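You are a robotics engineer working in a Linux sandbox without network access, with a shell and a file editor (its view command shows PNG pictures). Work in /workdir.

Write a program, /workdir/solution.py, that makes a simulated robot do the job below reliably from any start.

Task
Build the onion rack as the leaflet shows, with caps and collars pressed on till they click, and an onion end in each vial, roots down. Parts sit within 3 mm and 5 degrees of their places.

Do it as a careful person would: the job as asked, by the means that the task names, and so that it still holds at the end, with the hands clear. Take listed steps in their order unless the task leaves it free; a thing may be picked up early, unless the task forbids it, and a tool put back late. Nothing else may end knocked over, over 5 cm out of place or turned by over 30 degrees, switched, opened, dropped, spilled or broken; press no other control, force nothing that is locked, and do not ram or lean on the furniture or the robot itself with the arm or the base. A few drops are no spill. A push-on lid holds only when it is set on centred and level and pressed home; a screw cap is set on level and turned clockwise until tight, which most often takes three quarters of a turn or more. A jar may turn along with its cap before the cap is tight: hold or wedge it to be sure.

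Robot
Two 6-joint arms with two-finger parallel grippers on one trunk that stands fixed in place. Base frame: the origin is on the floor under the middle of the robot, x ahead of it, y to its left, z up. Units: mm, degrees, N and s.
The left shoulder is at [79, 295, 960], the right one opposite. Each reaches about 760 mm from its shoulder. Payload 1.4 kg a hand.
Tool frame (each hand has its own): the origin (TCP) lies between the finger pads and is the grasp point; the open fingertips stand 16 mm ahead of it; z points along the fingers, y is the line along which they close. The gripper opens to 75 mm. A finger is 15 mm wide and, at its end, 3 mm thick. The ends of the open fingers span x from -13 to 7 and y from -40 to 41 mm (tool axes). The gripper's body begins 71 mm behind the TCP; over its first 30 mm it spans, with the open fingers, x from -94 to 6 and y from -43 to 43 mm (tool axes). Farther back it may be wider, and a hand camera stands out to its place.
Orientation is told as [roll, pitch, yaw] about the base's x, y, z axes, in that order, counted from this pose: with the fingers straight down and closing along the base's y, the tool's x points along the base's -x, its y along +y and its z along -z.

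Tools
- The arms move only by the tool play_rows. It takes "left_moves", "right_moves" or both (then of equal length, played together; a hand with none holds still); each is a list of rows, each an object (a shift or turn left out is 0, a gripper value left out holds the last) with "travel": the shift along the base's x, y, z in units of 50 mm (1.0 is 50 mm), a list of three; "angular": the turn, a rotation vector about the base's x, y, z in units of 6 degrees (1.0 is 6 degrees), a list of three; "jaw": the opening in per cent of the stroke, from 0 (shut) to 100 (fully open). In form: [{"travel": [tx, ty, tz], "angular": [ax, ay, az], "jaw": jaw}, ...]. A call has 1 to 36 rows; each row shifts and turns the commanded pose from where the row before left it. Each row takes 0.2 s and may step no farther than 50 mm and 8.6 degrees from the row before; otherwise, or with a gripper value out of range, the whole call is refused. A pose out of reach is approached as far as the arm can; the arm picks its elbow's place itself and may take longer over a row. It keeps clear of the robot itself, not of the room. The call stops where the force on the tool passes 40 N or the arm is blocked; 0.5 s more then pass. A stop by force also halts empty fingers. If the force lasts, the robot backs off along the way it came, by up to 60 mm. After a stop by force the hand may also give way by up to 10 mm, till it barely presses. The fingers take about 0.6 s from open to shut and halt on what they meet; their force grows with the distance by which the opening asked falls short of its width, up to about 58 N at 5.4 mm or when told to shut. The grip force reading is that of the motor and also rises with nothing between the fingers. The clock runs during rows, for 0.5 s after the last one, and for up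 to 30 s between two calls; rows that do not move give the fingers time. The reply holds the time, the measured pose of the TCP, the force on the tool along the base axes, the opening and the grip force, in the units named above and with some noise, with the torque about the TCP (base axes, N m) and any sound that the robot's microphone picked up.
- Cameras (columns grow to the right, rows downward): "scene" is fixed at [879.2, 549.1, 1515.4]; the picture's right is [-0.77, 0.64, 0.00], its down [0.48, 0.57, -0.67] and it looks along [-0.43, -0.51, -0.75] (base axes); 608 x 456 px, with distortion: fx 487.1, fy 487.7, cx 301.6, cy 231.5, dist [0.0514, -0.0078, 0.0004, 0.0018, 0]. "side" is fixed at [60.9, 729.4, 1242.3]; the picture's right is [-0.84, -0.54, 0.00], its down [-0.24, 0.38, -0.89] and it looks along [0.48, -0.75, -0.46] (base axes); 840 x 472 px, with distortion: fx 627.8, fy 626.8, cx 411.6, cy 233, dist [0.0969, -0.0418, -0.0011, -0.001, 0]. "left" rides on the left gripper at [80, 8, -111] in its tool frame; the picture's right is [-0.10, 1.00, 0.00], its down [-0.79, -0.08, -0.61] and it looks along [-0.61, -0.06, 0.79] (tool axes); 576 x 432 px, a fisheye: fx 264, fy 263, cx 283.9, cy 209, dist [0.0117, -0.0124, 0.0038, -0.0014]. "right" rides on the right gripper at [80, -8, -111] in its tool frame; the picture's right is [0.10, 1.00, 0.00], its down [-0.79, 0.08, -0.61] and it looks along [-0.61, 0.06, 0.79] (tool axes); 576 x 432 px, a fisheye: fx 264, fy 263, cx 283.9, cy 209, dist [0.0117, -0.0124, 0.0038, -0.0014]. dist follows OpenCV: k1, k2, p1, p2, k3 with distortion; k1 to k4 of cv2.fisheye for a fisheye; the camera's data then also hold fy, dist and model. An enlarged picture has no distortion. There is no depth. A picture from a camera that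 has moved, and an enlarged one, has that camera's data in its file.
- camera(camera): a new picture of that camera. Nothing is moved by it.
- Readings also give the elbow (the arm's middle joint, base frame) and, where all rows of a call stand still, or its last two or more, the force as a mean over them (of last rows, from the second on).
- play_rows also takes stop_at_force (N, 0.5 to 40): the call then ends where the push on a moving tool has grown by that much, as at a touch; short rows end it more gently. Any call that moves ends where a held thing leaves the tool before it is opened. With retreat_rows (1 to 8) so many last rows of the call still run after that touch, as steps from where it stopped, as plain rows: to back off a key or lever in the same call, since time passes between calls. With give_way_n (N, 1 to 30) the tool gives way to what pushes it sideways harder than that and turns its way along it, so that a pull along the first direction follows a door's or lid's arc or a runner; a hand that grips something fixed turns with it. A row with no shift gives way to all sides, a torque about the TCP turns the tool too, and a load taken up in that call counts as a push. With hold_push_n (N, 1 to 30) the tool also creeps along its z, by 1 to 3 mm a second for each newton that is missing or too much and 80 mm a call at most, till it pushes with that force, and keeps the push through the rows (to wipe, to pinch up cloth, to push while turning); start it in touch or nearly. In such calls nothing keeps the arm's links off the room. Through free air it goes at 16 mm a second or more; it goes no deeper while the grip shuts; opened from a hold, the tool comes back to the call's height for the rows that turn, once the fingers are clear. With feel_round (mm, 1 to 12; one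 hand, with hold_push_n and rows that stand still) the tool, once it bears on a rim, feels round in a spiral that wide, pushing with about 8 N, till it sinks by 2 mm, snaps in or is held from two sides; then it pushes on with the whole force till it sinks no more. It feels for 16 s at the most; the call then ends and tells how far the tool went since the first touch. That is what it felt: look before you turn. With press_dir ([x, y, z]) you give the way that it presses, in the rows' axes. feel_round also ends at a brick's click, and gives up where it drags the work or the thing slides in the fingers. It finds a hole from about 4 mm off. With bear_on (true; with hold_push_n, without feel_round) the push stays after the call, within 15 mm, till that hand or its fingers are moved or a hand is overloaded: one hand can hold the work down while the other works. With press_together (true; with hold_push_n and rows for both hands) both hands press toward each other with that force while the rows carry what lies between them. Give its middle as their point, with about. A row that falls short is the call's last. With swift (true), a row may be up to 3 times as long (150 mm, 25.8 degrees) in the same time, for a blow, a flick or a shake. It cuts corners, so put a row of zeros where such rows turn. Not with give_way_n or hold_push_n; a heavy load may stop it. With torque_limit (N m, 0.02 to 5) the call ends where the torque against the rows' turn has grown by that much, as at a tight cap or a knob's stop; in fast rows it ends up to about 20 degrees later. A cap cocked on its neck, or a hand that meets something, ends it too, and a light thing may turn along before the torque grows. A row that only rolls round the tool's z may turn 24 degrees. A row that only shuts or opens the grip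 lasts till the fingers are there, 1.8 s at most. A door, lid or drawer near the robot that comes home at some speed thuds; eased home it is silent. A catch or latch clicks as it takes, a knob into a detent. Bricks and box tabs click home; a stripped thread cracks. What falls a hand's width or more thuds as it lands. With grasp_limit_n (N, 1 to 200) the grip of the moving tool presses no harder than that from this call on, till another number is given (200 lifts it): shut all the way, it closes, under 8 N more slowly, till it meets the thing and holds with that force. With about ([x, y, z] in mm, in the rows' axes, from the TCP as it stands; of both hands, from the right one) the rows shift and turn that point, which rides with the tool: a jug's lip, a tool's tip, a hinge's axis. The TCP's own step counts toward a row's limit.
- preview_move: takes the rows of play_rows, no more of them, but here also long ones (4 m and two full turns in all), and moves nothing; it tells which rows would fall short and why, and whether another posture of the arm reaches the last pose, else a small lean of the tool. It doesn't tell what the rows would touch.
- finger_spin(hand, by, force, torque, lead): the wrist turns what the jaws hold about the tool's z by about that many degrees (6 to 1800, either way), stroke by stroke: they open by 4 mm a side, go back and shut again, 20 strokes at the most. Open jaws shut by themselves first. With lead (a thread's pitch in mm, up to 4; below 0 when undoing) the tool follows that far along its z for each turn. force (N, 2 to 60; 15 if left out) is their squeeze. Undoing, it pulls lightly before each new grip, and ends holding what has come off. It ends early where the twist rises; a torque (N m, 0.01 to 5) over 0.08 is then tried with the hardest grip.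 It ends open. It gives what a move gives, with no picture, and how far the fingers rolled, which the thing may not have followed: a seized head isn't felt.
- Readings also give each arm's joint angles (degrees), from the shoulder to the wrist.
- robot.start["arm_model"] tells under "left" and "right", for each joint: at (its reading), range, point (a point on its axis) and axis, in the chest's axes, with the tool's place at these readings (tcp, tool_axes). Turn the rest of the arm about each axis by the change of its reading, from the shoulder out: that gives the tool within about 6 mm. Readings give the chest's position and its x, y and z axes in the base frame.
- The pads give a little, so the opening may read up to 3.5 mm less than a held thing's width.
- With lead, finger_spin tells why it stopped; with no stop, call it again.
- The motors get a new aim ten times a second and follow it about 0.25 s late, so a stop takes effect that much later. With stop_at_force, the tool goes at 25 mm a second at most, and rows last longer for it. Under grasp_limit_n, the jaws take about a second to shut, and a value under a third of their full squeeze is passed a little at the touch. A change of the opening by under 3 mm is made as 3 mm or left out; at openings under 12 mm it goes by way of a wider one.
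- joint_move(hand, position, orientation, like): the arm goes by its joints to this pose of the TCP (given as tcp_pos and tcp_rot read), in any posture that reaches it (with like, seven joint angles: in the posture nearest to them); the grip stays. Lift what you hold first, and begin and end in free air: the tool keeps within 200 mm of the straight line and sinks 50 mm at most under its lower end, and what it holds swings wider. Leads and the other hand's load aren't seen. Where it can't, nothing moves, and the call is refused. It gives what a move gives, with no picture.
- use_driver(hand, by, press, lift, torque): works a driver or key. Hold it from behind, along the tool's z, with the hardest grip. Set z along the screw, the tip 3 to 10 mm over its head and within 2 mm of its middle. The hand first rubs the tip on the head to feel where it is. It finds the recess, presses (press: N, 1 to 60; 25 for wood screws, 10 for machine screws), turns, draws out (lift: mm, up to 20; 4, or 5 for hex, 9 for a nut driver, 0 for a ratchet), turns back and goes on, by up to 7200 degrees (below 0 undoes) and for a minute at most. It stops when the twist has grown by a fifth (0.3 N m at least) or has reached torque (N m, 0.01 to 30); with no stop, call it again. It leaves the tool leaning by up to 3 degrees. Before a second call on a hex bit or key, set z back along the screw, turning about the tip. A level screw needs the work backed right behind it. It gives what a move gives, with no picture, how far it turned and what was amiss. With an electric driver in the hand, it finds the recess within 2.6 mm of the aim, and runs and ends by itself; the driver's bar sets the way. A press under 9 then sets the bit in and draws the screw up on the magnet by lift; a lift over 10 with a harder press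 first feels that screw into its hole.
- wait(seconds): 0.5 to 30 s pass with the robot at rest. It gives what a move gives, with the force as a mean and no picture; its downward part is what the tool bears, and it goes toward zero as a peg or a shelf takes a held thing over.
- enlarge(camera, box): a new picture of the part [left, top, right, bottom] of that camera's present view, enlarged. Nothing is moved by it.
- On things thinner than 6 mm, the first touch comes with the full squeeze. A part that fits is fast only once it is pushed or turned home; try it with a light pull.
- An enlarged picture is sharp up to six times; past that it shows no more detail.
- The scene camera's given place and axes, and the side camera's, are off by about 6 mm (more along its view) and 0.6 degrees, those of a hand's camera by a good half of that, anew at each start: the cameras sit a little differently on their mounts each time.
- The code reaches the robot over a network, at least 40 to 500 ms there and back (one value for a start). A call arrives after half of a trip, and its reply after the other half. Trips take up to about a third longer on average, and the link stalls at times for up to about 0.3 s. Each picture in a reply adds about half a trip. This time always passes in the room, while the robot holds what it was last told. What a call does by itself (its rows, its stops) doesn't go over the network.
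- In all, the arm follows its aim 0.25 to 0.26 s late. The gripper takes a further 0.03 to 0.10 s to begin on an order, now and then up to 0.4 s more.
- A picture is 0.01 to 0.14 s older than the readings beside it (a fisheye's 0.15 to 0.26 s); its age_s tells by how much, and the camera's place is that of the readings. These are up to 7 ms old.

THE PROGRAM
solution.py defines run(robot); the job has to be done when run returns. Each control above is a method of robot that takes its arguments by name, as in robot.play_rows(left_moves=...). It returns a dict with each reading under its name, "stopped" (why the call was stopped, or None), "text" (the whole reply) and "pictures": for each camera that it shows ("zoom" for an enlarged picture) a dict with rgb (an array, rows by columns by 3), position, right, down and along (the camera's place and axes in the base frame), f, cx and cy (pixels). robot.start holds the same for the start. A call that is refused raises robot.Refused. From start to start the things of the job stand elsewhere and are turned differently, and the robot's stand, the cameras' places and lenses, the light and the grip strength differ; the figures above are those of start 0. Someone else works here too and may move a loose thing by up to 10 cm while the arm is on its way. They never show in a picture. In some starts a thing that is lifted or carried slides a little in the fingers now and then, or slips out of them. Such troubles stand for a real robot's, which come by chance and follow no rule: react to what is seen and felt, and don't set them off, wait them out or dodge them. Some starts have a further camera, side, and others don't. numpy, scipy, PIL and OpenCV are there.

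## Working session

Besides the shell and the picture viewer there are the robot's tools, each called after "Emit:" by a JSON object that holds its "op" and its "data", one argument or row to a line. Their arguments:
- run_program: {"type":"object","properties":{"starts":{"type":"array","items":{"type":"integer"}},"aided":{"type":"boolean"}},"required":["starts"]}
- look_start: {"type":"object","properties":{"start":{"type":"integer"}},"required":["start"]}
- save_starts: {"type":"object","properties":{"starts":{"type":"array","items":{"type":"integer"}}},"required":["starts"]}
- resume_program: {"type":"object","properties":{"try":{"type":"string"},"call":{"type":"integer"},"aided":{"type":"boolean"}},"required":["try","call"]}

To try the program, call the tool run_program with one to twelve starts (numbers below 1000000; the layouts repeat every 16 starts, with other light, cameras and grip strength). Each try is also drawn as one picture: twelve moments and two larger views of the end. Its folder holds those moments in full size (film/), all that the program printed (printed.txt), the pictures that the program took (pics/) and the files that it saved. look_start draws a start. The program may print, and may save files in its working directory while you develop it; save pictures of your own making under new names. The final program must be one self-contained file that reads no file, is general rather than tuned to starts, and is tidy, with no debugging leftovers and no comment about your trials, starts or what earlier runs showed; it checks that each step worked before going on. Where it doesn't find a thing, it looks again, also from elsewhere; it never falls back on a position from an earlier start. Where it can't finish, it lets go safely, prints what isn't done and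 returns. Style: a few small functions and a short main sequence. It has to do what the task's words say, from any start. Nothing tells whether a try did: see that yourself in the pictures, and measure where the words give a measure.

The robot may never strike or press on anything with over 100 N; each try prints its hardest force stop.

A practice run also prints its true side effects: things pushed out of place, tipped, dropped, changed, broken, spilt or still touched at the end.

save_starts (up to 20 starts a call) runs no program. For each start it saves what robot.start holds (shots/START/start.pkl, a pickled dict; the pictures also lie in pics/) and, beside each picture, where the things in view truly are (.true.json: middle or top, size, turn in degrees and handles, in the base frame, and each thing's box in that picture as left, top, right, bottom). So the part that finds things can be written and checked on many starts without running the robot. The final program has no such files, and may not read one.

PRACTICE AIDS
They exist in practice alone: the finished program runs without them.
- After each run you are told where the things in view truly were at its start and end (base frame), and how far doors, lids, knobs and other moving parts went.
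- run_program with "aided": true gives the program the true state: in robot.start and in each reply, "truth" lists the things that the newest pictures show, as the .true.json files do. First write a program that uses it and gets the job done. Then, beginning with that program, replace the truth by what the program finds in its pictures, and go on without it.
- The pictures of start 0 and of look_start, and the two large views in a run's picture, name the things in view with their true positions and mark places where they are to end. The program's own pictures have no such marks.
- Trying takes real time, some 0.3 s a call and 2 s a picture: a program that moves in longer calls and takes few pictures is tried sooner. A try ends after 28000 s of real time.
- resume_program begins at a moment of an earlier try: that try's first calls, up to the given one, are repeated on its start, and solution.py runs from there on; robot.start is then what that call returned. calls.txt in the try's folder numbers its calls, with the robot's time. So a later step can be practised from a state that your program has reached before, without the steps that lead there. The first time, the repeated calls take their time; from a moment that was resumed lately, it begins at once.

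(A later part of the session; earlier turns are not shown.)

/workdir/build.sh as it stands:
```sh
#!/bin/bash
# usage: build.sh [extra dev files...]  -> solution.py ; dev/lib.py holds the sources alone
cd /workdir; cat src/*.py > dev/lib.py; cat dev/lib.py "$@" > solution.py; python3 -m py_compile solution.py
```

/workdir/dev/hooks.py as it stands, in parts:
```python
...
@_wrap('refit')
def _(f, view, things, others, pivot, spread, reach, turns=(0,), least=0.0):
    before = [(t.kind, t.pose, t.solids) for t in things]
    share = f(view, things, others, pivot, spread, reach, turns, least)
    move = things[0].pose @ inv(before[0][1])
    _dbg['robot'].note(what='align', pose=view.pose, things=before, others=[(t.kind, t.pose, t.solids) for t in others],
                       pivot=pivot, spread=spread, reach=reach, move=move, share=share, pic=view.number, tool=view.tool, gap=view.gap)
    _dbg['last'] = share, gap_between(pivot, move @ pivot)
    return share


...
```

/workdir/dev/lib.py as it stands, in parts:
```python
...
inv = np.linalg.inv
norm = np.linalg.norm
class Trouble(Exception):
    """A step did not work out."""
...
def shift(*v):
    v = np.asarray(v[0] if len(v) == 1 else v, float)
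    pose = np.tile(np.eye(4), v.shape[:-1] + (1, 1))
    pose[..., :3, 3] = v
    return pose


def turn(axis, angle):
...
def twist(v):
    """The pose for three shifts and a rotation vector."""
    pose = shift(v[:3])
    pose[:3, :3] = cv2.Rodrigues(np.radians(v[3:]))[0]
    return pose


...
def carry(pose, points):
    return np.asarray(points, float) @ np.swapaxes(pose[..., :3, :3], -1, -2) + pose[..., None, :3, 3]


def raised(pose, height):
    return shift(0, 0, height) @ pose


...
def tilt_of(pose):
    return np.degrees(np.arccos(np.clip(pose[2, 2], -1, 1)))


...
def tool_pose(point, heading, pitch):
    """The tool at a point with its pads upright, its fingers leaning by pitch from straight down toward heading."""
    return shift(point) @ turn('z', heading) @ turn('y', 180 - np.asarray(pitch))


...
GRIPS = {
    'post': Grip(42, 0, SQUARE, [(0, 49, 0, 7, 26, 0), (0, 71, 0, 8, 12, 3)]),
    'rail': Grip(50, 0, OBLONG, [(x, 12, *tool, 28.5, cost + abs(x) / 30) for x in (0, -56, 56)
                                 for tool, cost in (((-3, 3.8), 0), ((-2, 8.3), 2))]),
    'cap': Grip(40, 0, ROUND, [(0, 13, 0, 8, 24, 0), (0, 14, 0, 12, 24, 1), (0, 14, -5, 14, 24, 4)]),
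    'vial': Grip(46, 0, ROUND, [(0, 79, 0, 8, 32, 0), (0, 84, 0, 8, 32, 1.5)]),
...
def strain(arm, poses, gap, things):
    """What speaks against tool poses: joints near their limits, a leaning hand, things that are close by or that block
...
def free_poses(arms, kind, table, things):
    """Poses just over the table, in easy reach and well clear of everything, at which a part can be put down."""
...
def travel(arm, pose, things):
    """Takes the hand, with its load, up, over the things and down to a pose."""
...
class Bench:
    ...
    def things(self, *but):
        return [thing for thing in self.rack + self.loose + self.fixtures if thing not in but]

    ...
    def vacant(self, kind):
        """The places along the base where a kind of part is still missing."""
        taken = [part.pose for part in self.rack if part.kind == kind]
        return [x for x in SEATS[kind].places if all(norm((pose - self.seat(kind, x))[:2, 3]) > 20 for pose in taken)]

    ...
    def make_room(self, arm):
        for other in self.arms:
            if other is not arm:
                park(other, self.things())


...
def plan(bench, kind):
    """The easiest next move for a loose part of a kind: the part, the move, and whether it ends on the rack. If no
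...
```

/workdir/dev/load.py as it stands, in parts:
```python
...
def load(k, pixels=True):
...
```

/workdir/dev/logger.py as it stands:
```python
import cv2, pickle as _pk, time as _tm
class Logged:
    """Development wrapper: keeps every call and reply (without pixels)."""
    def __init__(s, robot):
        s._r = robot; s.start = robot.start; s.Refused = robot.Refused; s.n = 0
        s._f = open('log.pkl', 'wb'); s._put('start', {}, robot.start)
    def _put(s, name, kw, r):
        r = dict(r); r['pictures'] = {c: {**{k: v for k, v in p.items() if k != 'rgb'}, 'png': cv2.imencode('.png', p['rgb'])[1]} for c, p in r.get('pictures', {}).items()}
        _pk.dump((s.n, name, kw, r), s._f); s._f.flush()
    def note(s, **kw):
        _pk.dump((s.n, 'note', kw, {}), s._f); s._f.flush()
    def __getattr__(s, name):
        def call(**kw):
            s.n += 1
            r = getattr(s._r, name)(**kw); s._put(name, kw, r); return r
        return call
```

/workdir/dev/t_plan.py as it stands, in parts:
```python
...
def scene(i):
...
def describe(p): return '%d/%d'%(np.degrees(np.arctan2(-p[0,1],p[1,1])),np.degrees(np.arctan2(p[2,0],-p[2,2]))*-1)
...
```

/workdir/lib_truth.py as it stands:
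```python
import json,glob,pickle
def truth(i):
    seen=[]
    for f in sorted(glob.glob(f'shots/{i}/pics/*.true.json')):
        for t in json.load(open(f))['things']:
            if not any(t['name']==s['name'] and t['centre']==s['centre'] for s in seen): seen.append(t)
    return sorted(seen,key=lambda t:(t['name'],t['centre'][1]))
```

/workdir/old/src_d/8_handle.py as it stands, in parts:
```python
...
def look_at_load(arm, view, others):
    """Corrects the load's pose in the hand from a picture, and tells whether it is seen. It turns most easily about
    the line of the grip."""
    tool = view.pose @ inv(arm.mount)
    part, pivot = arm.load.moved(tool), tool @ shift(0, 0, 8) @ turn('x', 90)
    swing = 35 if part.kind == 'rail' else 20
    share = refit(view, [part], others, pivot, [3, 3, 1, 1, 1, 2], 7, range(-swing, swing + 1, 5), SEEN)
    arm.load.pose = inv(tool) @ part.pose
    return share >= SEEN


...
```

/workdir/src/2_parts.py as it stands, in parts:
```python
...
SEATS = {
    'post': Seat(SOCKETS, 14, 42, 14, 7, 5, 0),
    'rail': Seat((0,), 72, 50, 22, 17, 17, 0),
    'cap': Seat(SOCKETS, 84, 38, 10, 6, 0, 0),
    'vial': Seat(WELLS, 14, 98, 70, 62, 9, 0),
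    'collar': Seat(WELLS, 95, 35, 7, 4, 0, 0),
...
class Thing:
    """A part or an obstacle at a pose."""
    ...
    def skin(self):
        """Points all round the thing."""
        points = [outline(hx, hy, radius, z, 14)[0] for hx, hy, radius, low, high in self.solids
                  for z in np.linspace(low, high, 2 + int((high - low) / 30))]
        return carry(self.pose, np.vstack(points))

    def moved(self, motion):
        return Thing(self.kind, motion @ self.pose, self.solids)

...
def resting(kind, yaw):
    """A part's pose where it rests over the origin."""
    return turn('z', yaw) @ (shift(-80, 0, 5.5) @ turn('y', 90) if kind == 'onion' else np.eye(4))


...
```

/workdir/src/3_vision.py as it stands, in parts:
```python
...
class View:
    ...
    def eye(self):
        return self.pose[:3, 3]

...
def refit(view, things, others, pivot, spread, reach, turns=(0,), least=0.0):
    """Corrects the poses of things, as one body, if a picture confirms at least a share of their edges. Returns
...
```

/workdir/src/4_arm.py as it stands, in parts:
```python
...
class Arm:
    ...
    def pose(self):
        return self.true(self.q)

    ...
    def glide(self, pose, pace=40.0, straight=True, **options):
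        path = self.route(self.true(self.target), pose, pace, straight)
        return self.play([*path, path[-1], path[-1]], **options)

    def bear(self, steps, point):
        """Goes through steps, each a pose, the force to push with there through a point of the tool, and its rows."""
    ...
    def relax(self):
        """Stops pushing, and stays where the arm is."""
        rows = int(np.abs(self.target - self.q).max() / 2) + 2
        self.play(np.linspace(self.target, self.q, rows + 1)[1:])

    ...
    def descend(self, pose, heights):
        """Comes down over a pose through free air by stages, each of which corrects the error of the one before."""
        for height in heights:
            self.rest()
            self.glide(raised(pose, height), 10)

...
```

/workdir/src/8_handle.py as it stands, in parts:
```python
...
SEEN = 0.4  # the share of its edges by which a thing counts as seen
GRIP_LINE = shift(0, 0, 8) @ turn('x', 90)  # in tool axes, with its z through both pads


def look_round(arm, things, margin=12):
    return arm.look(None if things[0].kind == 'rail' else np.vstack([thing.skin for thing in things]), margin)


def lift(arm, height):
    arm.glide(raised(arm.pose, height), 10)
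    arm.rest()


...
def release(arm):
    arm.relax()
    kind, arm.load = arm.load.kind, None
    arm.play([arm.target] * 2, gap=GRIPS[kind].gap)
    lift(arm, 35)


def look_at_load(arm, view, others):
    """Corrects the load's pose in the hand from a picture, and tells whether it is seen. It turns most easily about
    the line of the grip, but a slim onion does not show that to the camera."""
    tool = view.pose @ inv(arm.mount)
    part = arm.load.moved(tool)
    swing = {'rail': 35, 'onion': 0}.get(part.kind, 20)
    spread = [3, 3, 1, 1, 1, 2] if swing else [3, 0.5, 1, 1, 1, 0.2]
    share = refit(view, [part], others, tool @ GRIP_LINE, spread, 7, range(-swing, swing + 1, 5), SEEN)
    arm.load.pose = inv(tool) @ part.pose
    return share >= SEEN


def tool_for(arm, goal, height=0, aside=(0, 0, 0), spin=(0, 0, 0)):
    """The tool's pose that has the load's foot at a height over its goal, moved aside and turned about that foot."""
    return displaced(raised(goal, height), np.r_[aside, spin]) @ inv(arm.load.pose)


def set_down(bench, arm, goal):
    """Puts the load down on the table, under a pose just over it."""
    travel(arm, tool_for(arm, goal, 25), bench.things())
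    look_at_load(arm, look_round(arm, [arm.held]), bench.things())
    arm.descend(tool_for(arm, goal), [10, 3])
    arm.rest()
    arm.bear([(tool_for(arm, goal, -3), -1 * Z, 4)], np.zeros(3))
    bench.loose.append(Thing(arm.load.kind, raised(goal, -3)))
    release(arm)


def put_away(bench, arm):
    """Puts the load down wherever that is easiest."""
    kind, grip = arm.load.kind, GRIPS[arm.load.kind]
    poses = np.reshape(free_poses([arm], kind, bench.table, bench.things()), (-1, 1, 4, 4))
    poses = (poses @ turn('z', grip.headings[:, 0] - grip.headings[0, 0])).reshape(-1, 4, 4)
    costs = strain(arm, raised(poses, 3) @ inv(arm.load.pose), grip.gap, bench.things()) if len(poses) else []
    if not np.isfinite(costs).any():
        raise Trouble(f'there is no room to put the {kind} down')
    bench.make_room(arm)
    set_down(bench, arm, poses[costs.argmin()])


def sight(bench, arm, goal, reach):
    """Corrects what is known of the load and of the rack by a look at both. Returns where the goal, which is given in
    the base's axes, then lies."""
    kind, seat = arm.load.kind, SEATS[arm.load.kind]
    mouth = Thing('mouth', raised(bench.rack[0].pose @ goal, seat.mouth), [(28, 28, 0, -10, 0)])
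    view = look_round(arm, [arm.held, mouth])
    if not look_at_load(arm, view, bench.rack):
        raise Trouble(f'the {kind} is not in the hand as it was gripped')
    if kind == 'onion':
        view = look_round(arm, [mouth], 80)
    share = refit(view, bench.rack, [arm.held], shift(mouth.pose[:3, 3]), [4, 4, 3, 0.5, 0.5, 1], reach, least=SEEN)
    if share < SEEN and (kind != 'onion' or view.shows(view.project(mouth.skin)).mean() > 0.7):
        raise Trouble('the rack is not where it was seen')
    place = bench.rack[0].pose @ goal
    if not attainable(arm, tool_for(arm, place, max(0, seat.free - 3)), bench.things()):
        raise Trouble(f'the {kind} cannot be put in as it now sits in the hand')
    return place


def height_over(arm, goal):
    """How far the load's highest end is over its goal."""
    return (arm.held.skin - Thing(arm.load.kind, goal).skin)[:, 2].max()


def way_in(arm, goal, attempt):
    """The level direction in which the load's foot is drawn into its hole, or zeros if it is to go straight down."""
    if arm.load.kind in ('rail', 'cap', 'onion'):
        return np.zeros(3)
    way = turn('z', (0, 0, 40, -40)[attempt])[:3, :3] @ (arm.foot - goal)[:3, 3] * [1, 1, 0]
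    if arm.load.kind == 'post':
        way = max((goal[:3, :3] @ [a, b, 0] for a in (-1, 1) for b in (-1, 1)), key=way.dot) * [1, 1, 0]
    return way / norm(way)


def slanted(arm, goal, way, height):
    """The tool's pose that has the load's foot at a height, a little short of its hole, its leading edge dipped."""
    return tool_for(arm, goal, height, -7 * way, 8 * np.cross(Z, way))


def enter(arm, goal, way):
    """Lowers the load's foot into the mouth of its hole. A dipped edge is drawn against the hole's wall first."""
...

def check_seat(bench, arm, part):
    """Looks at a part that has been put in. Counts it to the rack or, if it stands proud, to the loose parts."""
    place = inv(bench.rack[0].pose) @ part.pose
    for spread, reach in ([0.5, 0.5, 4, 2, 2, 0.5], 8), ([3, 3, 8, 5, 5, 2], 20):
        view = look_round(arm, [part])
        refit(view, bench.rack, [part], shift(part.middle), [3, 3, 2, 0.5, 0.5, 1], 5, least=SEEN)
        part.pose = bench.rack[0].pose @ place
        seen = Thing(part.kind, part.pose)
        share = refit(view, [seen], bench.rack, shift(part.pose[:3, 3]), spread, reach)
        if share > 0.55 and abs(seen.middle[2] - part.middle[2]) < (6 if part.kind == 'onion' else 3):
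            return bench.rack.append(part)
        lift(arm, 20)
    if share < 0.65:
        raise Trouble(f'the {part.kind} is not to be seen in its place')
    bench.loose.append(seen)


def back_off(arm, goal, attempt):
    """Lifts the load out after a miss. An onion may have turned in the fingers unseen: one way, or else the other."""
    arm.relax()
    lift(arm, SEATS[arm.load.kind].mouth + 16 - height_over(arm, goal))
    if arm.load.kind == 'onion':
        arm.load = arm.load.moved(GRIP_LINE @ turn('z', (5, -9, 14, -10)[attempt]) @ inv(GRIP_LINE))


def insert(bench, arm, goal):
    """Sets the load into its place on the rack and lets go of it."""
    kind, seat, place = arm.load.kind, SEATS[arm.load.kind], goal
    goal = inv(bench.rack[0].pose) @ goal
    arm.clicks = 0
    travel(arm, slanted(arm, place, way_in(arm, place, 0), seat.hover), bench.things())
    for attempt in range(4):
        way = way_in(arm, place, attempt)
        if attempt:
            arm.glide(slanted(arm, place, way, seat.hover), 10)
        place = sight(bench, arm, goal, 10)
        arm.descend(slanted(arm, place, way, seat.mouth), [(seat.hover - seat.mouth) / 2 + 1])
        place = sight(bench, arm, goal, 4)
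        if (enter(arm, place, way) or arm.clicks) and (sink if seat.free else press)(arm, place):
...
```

```bash
cd /workdir && python3 - <<'EOF'
def sub(f, a, b, n=1):
    s=open('src/'+f).read(); assert s.count(a)==n, (f, a, s.count(a)); open('src/'+f,'w').write(s.replace(a,b))
s=open('src/8_handle.py').read()
a=s.index('def set_down('); b=s.index('def sight(')
s=s[:a]+'''def set_down(bench, arm, goal, lean=np.eye(4)):
    """Puts the load down on the table, under a pose just over it. Until it is let go, it may lean from that pose."""
    travel(arm, tool_for(arm, goal @ lean, 25), bench.things())
    look_at_load(arm, look_round(arm, [arm.held]), bench.things())
    arm.descend(tool_for(arm, goal @ lean), [10, 3])
    arm.rest()
    arm.bear([(tool_for(arm, goal @ lean, -3), -1 * Z, 4)], np.zeros(3))
    bench.loose.append(Thing(arm.load.kind, raised(goal, -3)))
    release(arm)


def put_away(bench, arm):
    """Puts the load down wherever that is easiest, and as nearly level as the way it sits in the hand allows."""
    kind, grip, rest = arm.load.kind, GRIPS[arm.load.kind], resting(arm.load.kind, 0)
    poses = np.reshape(free_poses([arm], kind, bench.table, bench.things()), (-1, 1, 4, 4))
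    poses = (poses @ turn('z', grip.headings[:, 0] - grip.headings[0, 0])).reshape(-1, 4, 4)
    bench.make_room(arm)
    for angle in (0, 12, -12, 25, -25, 45, -45) if len(poses) else ():
        lean = twist(np.r_[0, 0, 0, angle * arm.load.pose[1, :3]])
        lean = shift(-Thing(kind, rest @ lean).skin[:, 2].min() * rest[2, :3] * bool(angle)) @ lean
        costs = strain(arm, raised(poses @ lean, 3) @ inv(arm.load.pose), grip.gap, bench.things())
        if np.isfinite(costs).any():
            return set_down(bench, arm, poses[costs.argmin()], lean)
    raise Trouble(f'there is no room to put the {kind} down')


'''+s[b:]
open('src/8_handle.py','w').write(s)
EOF
grep -n "headings\[:, 0\]" src/*; python3 - <<'EOF'
import numpy as np
ROUND = np.arange(0, 360, 10)[:, None]; print(ROUND.shape)
EOF
```

```text
src/8_handle.py:93:    poses = (poses @ turn('z', grip.headings[:, 0] - grip.headings[0, 0])).reshape(-1, 4, 4)
(36, 1)
```

```bash
cd /workdir && python3 - <<'EOF'
def sub(f, a, b, n=1):
    s=open('src/'+f).read(); assert s.count(a)==n, (f, a, s.count(a)); open('src/'+f,'w').write(s.replace(a,b))
s=open('src/8_handle.py').read()
a=s.index('def set_down('); b=s.index('def sight(')
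s=s[:a]+'''def set_down(bench, arm, goal):
    """Puts the load down on the table, under a pose just over it."""
    travel(arm, tool_for(arm, goal, 25), bench.things())
    look_at_load(arm, look_round(arm, [arm.held]), bench.things())
    arm.descend(tool_for(arm, goal), [10, 3])
    arm.rest()
    arm.bear([(tool_for(arm, goal, -3), -1 * Z, 4)], np.zeros(3))
    bench.loose.append(Thing(arm.load.kind, raised(goal, -3)))
    release(arm)


def put_away(bench, arm):
    """Puts the load down wherever that is easiest, leaning no more than the way it sits in the hand demands."""
    kind, grip, skin = arm.load.kind, GRIPS[arm.load.kind], Thing(arm.load.kind, np.eye(4)).skin
    poses = np.reshape(free_poses([arm], kind, bench.table, bench.things()), (-1, 1, 4, 4))
    poses = (poses @ turn('z', grip.headings[:, 0] - grip.headings[0, 0])).reshape(-1, 4, 4)
    bench.make_room(arm)
    for lean in 0, 12, -12, 25, -25, 45, -45:
        goals = poses @ twist(np.r_[0, 0, 0, lean * arm.load.pose[1, :3]])
        goals[:, 2, 3] += carry(poses, skin)[..., 2].min(1) - carry(goals, skin)[..., 2].min(1)
        costs = strain(arm, raised(goals, 3) @ inv(arm.load.pose), grip.gap, bench.things())
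        if np.isfinite(costs).any():
            set_down(bench, arm, goals[costs.argmin()])
            bench.loose[-1].pose = raised(poses[costs.argmin()], -3)
            return
    raise Trouble(f'there is no room to put the {kind} down')


'''+s[b:]

a=s.index('def check_seat(')
s=s[:a]+'''def check_seat(bench, arm, part):
    """Looks at a part that has been put in. Counts it to the rack or, if it is not seated, to the loose parts."""
    place = inv(bench.rack[0].pose) @ part.pose
    for slack, spread, reach in (3, [0.5, 0.5, 4, 2, 2, 0.5], 8), (7, [3, 3, 8, 5, 5, 2], 20):
        view = look_round(arm, [part])
        sure = refit(view, bench.rack, [part], shift(part.middle), [slack, slack, 2, 0.5, 0.5, 1], 2 * slack, least=SEEN)
        part.pose = bench.rack[0].pose @ place
        seen = Thing(part.kind, part.pose)
        share = refit(view, [seen], bench.rack, shift(part.pose[:3, 3]), spread, reach)
        if min(sure + 0.05, share) > 0.55 and norm(seen.middle - part.middle) < (6 if part.kind == 'onion' else 3.5):
            return bench.rack.append(part)
        lift(arm, 20)
    if share < 0.65:
        raise Trouble(f'the {part.kind} is not to be seen in its place')
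    bench.loose.append(seen)


def insert(bench, arm, goal):
    """Sets the load into its place on the rack and lets go of it."""
    kind, seat, place = arm.load.kind, SEATS[arm.load.kind], goal
    goal = inv(bench.rack[0].pose) @ goal
    arm.clicks = 0
    travel(arm, slanted(arm, place, way_in(arm, place, 0), seat.hover), bench.things())
    for attempt, (swing, nudge) in enumerate(ATTEMPTS):
        way, aside = way_in(arm, place, swing), shift(nudge * NUDGES.get(kind, 0) * np.cross(arm.pose[:3, 1], Z))
        if attempt:
            arm.glide(slanted(arm, aside @ place, way, seat.hover), 10)
        place = sight(bench, arm, goal, 10)
        arm.descend(slanted(arm, aside @ place, way, seat.mouth), [(seat.hover - seat.mouth) / 2 + 1])
        place = sight(bench, arm, goal, 4)
        if (enter(arm, aside @ place, way) or arm.clicks) and (sink if seat.free else press)(arm, place):
            release(arm)
            part = Thing(kind, place)
            return check_seat(bench, arm, part) if seat.free else bench.rack.append(part)
        arm.relax()
        lift(arm, seat.mouth + 16 - height_over(arm, place))
    raise Trouble(f'the {kind} does not go into its place')
'''
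open('src/8_handle.py','w').write(s)
sub('8_handle.py', '''def way_in(arm, goal, attempt):''', '''def way_in(arm, goal, swing):''')
sub('8_handle.py', "    if arm.load.kind in ('rail', 'cap', 'onion'):\n", "    if arm.load.kind in NUDGES:\n")
sub('8_handle.py', "turn('z', (0, 0, 40, -40)[attempt])", "turn('z', swing)")
sub('8_handle.py', '''GRIP_LINE = shift(0, 0, 8) @ turn('x', 90)  # in tool axes, with its z through both pads
''', '''# Some parts go straight down into their places. After a miss, the aim is nudged along the camera's line of sight, where
# it is least sure. The others are drawn in sideways, and after a miss that way is swung round.
NUDGES = {'rail': 2, 'cap': 2.5, 'onion': 6}
ATTEMPTS = [(0, 0), (0, 0), (40, -1), (-40, 1), (0, -2)]
''')
sub('8_handle.py', '''    part = arm.load.moved(tool)
''', '''    part, pivot = arm.load.moved(tool), tool @ shift(0, 0, 8) @ turn('x', 90)
''')
sub('8_handle.py', "others, tool @ GRIP_LINE, spread", "others, pivot, spread")
EOF
./build.sh dev/logger.py dev/hooks.py; awk 'length>120{print FILENAME": "FNR}' src/*.py; grep -n "def sight" -A20 src/8_handle.py
```

```text
src/8_handle.py: 197
109:def sight(bench, arm, goal, reach):
110-    """Corrects what is known of the load and of the rack by a look at both. Returns where the goal, which is given in
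111-    the base's axes, then lies."""
112-    kind, seat = arm.load.kind, SEATS[arm.load.kind]
113-    mouth = Thing('mouth', raised(bench.rack[0].pose @ goal, seat.mouth), [(28, 28, 0, -10, 0)])
114-    view = look_round(arm, [arm.held, mouth])
115-    if not look_at_load(arm, view, bench.rack):
116-        raise Trouble(f'the {kind} is not in the hand as it was gripped')
117-    if kind == 'onion':
118-        view = look_round(arm, [mouth], 80)
119-    share = refit(view, bench.rack, [arm.held], shift(mouth.pose[:3, 3]), [4, 4, 3, 0.5, 0.5, 1], reach, least=SEEN)
120-    if share < SEEN and (kind != 'onion' or view.shows(view.project(mouth.skin)).mean() > 0.7):
121-        raise Trouble('the rack is not where it was seen')
122-    place = bench.rack[0].pose @ goal
123-    if not attainable(arm, tool_for(arm, place, max(0, seat.free - 3)), bench.things()):
124-        raise Trouble(f'the {kind} cannot be put in as it now sits in the hand')
125-    return place
126-
127-
128-def height_over(arm, goal):
129-    """How far the load's highest end is over its goal."""
```

```bash
cd /workdir && python3 - <<'EOF'
def sub(f, a, b, n=1):
    s=open('src/'+f).read(); assert s.count(a)==n, (f, a, s.count(a)); open('src/'+f,'w').write(s.replace(a,b))
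sub('8_handle.py', "    for slack, spread, reach in (3, [0.5, 0.5, 4, 2, 2, 0.5], 8), (7, [3, 3, 8, 5, 5, 2], 20):", "    for spread, reach in ([0.5, 0.5, 4, 2, 2, 0.5], 8), ([3, 3, 8, 5, 5, 2], 20):")
sub('8_handle.py', "[slack, slack, 2, 0.5, 0.5, 1], 2 * slack, least=SEEN)", "[3, 3, 2, 0.5, 0.5, 1], 5, least=SEEN) > 0.5")
sub('8_handle.py', "if min(sure + 0.05, share) > 0.55 and norm", "if sure and share > 0.55 and norm")
sub('8_handle.py', "    if share < 0.65:\n", "    if not sure or share < 0.65:\n")
EOF
./build.sh dev/logger.py dev/hooks.py; awk 'length>120{print FILENAME": "FNR}' src/*.py; cd dev; export OMP_NUM_THREADS=1 OPENBLAS_NUM_THREADS=1; cat t_plan.py | head -40; cat dbg.py | head -60
```

```text
from dbg import *
import pickle,time,os
from lib_truth import truth
kinds={'slate base':'base','square post':'post','vial rail':'rail','growing vial':'vial','green onion end':'onion','post cap':'cap','vial collar':'collar'}
def scene(i):
    os.chdir('/workdir'); T=truth(i); st=pickle.load(open(f'shots/{i}/start.pkl','rb')); things=[]
    for t in T:
        k=kinds[t['name']]; P=shift(t['centre'])@turn('z',t['yaw'])
        if k=='onion': P=P@turn('x',-90)
        things.append(Thing(k,P@shift(0,0,-SHAPES[k][-1][4]/2)))
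    b=Bench(Fake(st)); b.rack=[t for t in things if t.kind=='base']; b.loose=[t for t in things if t.kind!='base']
    b.table=Thing('table',shift(560,-60,740),[(270,460,0,-100,100)])
    b.fixtures+=[s for p in b.loose if p.kind in STANDS for s in stands_under(p)]
    return b
def describe(p): return '%d/%d'%(np.degrees(np.arctan2(-p[0,1],p[1,1])),np.degrees(np.arctan2(p[2,0],-p[2,2]))*-1)
if __name__=='__main__':
  for i in map(int,sys.argv[1:]) if len(sys.argv)>1 else range(16):
    b=scene(i); out=[]; t0=time.time()
    for kind in SEATS:
        out.append('|'+kind)
        for _ in range(10):
            if not b.vacant(kind) or not any(p.kind==kind for p in b.loose): break
            try: p,m,final=plan(b,kind)
            except Trouble as e: out.append('XXX'); break
            out.append('%s%s%.0f(%s>%s)'%('' if final else '*',m.arm.side[0],m.cost,describe(p.pose@m.grasp),describe(m.goal@m.grasp)))
            b.loose.remove(p); (b.rack if final else b.loose).append(Thing(kind,m.goal if final else raised(m.goal,-3)))
    print(i,*out,'%.1fs'%(time.time()-t0),flush=True)
"""Offline helpers."""
import sys; sys.path[:0]=['/workdir','/workdir/dev']
from lib import *
from load import load
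from mont import mont
np.set_printoptions(precision=2,suppress=True,linewidth=170)
def draw(view,things,others=(),col=(255,0,0),img=None,s=1):
    if img is None:
        img=cv2.resize(view.rgb,None,fx=s,fy=s,interpolation=cv2.INTER_CUBIC)
    pts,_,_=visible_edges(view,things,others)
    for u,v in (view.project(pts)+.5)*s-.5:
        cv2.circle(img,(int(round(u)),int(round(v))),0 if s*view.focal[0]<500 else 1,col,-1)
    return img
class Fake:
    def __init__(s,start): s.start=start
def tpose(t,h):
    return shift(np.array(t['centre'])-[0,0,h/2])@turn('z',t.get('turn',0))
def survey_of(key):
    """views with calibrated poses, base, arms, truth moved into the program's world"""
    L=load(key); st=L[0][3]; arms={s:Arm(Fake(st),s) for s in('left','right')}; views=[]; truth=[]
    pics={'left':[],'right':[]}
    for n,name,kw,r in L:
        for t in r.get('truth',[]):
            if not any(t['name']==s['name'] and t['centre']==s['centre'] for s in truth): truth.append(t)
        if name=="play_rows":
            a=arms["left" if "left_moves" in kw else "right"]; a.reply=r; m=a.joints(a.reading); a.q=np.clip(a.q,m-PLAY,m+PLAY)
        if name=="camera": r["pictures"][kw["camera"]]["state"]=(arms[kw["camera"]].reply,arms[kw["camera"]].q)
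        if name=='camera': pics[kw['camera']].append(r['pictures'][kw['camera']])
        if name=='note' and kw.get('what')=='cal':
            a=arms[kw['side']]; a.zero,a.flex,a.mount,a.foot=kw['zero'],kw['flex'],kw['mount'],kw['foot']; base=kw['base']
            for p in pics[kw['side']]:
                a.reply,a.q=p["state"]; v=a.view(p); v.side=a.side; views.append(v)
    b=[t for t in truth if t['name']=='slate base'][0]
    B=shift(*b['centre'][:2],740)@turn('z',b['yaw'])
    if B[:3,0]@base[:3,0]<0: B=B@turn('z',180)
    W=base@inv(B)
    kinds={'slate base':'base','square post':'post','vial rail':'rail','growing vial':'vial','green onion end':'onion','post cap':'cap','vial collar':'collar'}
    things=[]
    for t in truth:
        k=kinds[t['name']]; h=SHAPES[k][-1][4]
        P=W@shift(t['centre'])@turn('z',t['yaw'])
        if k=='onion': P=P@turn('x',-90)
        things.append(Thing(k,P@shift(0,0,-h/2)))
    return views,base,arms,things
def trace(key,side,first=0,last=10**9):
    """commanded (accumulated) and read joint angles per call"""
    L=load(key,pixels=False); a=Arm(Fake({**L[0][3],'pictures':load_start_pics(key)}),side); aim=a.reading; out=[]
    for n,name,kw,r in L[1:]:
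        if name=='play_rows' and side+'_moves' in kw:
            path=[]
            for row in kw[side+'_moves']:
                aim=displaced(aim,np.r_[np.array(row.get('travel',[0,0,0]))*50,np.array(row.get('angular',[0,0,0]))*6]); path.append(a.joints(aim))
            a.reply=r
            if first<=n<=last: out.append((n,np.array(path),a.joints(a.reading),r,kw))
            if r['stopped']: aim=a.reading
        elif name=='note' and first<=n<=last: out.append((n,None,None,None,kw))
    return out
def load_start_pics(key):
    import pickle,load as _l
    r=pickle.load(open(_l.rundir(key)+'/log.pkl','rb'))[3]
```

```bash
cd /workdir/dev; export OMP_NUM_THREADS=1 OPENBLAS_NUM_THREADS=1; cat > t46.py <<'EOF'
import lib
from t_plan import *
b=scene(0); arm=b.arms[0]; b.make_room=lambda a:None
def fake(bench,arm,goal): print('   goal tilt %.0f'%tilt_of(goal),goal[:3,3],'tool',describe(goal@inv(arm.load.pose))); bench.loose.append(Thing(arm.load.kind,goal))
lib.set_down=fake
for kind,hold,pitch,slip in ('post',71,36,0),('post',71,36,40),('post',71,36,-80),('cap',13,50,30),('onion',72,80,0),('onion',72,80,30):
    arm.load=Thing(kind,turn('y',-slip)@inv(tool_pose([0,0,hold],0,pitch)@shift(0,0,-8))); t=time.time()
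    print(kind,slip,end=''); put_away(b,arm); b.loose.pop(); print('   %.1fs'%(time.time()-t))
lib.free_poses=lambda *a:[]
try: put_away(b,arm)
except Trouble as e: print(e)
EOF
python3 t46.py; sed -i 's/for kind in SEATS:/for kind in (SEATS if not os.environ.get("K") else os.environ["K"].split()):/' t_plan.py; cat > t47.py <<'EOF'
from t_plan import *
for i in map(int,sys.argv[1:]):
    b=scene(i); out=[]; t0=time.time()
    b.loose=[p for p in b.loose if p.kind=='onion']
    for k in SEATS:
        if k!='onion': b.rack+=[Thing(k,b.seat(k,x)) for x in SEATS[k].places]
    kind='onion'
    for _ in range(10):
        if not b.vacant(kind): break
        try: p,m,final=plan(b,kind)
        except Trouble as e: out.append('XXX'); break
        out.append('%s%s%.0f(%s>%s)'%('' if final else '*',m.arm.side[0],m.cost,describe(p.pose@m.grasp),describe(m.goal@m.grasp)))
        b.loose.remove(p); (b.rack if final else b.loose).append(Thing(kind,m.goal if final else raised(m.goal,-3)))
    print(i,*out,'%.0fs'%(time.time()-t0),flush=True)
EOF
(python3 t47.py 0 1 2 3 4 5 6 7 > /tmp/a.txt &  python3 t47.py 8 9 10 11 12 13 14 15 > /tmp/b.txt; wait); cat /tmp/a.txt /tmp/b.txt | sed -E 's/\([-0-9]+\/([-0-9]+)>[-0-9]+\/([-0-9]+)\)/(\1>\2)/g'
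```

```text
post 0   goal tilt 0 [585. 255. 743.] tool 0/36
   0.1s
post 40   goal tilt 0 [375. 180. 743.] tool -30/-3
   0.1s
post -80   goal tilt 45 [585.   255.   752.11] tool 0/71
   0.1s
cap 30   goal tilt 0 [360.  45. 743.] tool -40/20
   0.1s
onion 0   goal tilt 90 [355.  360.  748.5] tool 0/-9
   0.2s
onion 30   goal tilt 79 [345.   200.   748.42] tool -90/-27
   0.3s
there is no room to put the onion down
0 r10(0>90) r12(0>90) r15(0>90) r20(3>93) 7s
1 r8(-17>72) r9(-15>74) r10(-15>74) r11(-15>74) 10s
2 r12(-2>87) r14(-2>87) r17(0>90) *r3(18>18) l10(-17>72) 27s
3 *r3(21>21) l9(-17>72) *r3(21>21) l9(-17>72) *r3(21>21) l9(-17>72) *r3(21>21) l10(-17>72) 80s
4 r10(-6>83) r11(-6>83) r13(-6>83) r15(-2>87) 9s
5 *r3(18>18) r9(-17>72) *r3(18>18) r9(-17>72) *r3(18>18) r9(-17>72) *r3(15>14) r10(-17>72) 99s
6 r9(-6>83) r9(-6>83) r10(-6>83) r11(-2>87) 8s
7 r11(0>90) r12(0>90) r13(0>90) r14(0>90) 8s
8 *r3(15>14) r9(-17>72) *r3(15>14) r9(-17>72) *r3(27>27) l9(-17>72) *r3(27>27) l9(-17>72) 95s
9 r8(-8>81) r9(-8>81) r10(-8>81) r11(-8>81) 12s
10 r8(-15>74) r9(-15>74) r9(-15>74) r10(-15>74) 7s
11 r7(-11>78) r8(-11>78) r9(-11>78) r9(-11>78) 11s
12 r7(-15>74) r8(-11>78) r8(-11>78) r9(-11>78) 10s
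13 r14(3>93) r16(3>93) *r3(18>18) l10(-17>72) *r3(18>18) l10(-17>72) 54s
14 r9(-8>81) r9(-8>81) r10(-8>81) r11(-6>83) 8s
15 r11(-2>87) r13(-2>87) r15(-2>87) *r3(21>21) l9(-17>72) 25s
```

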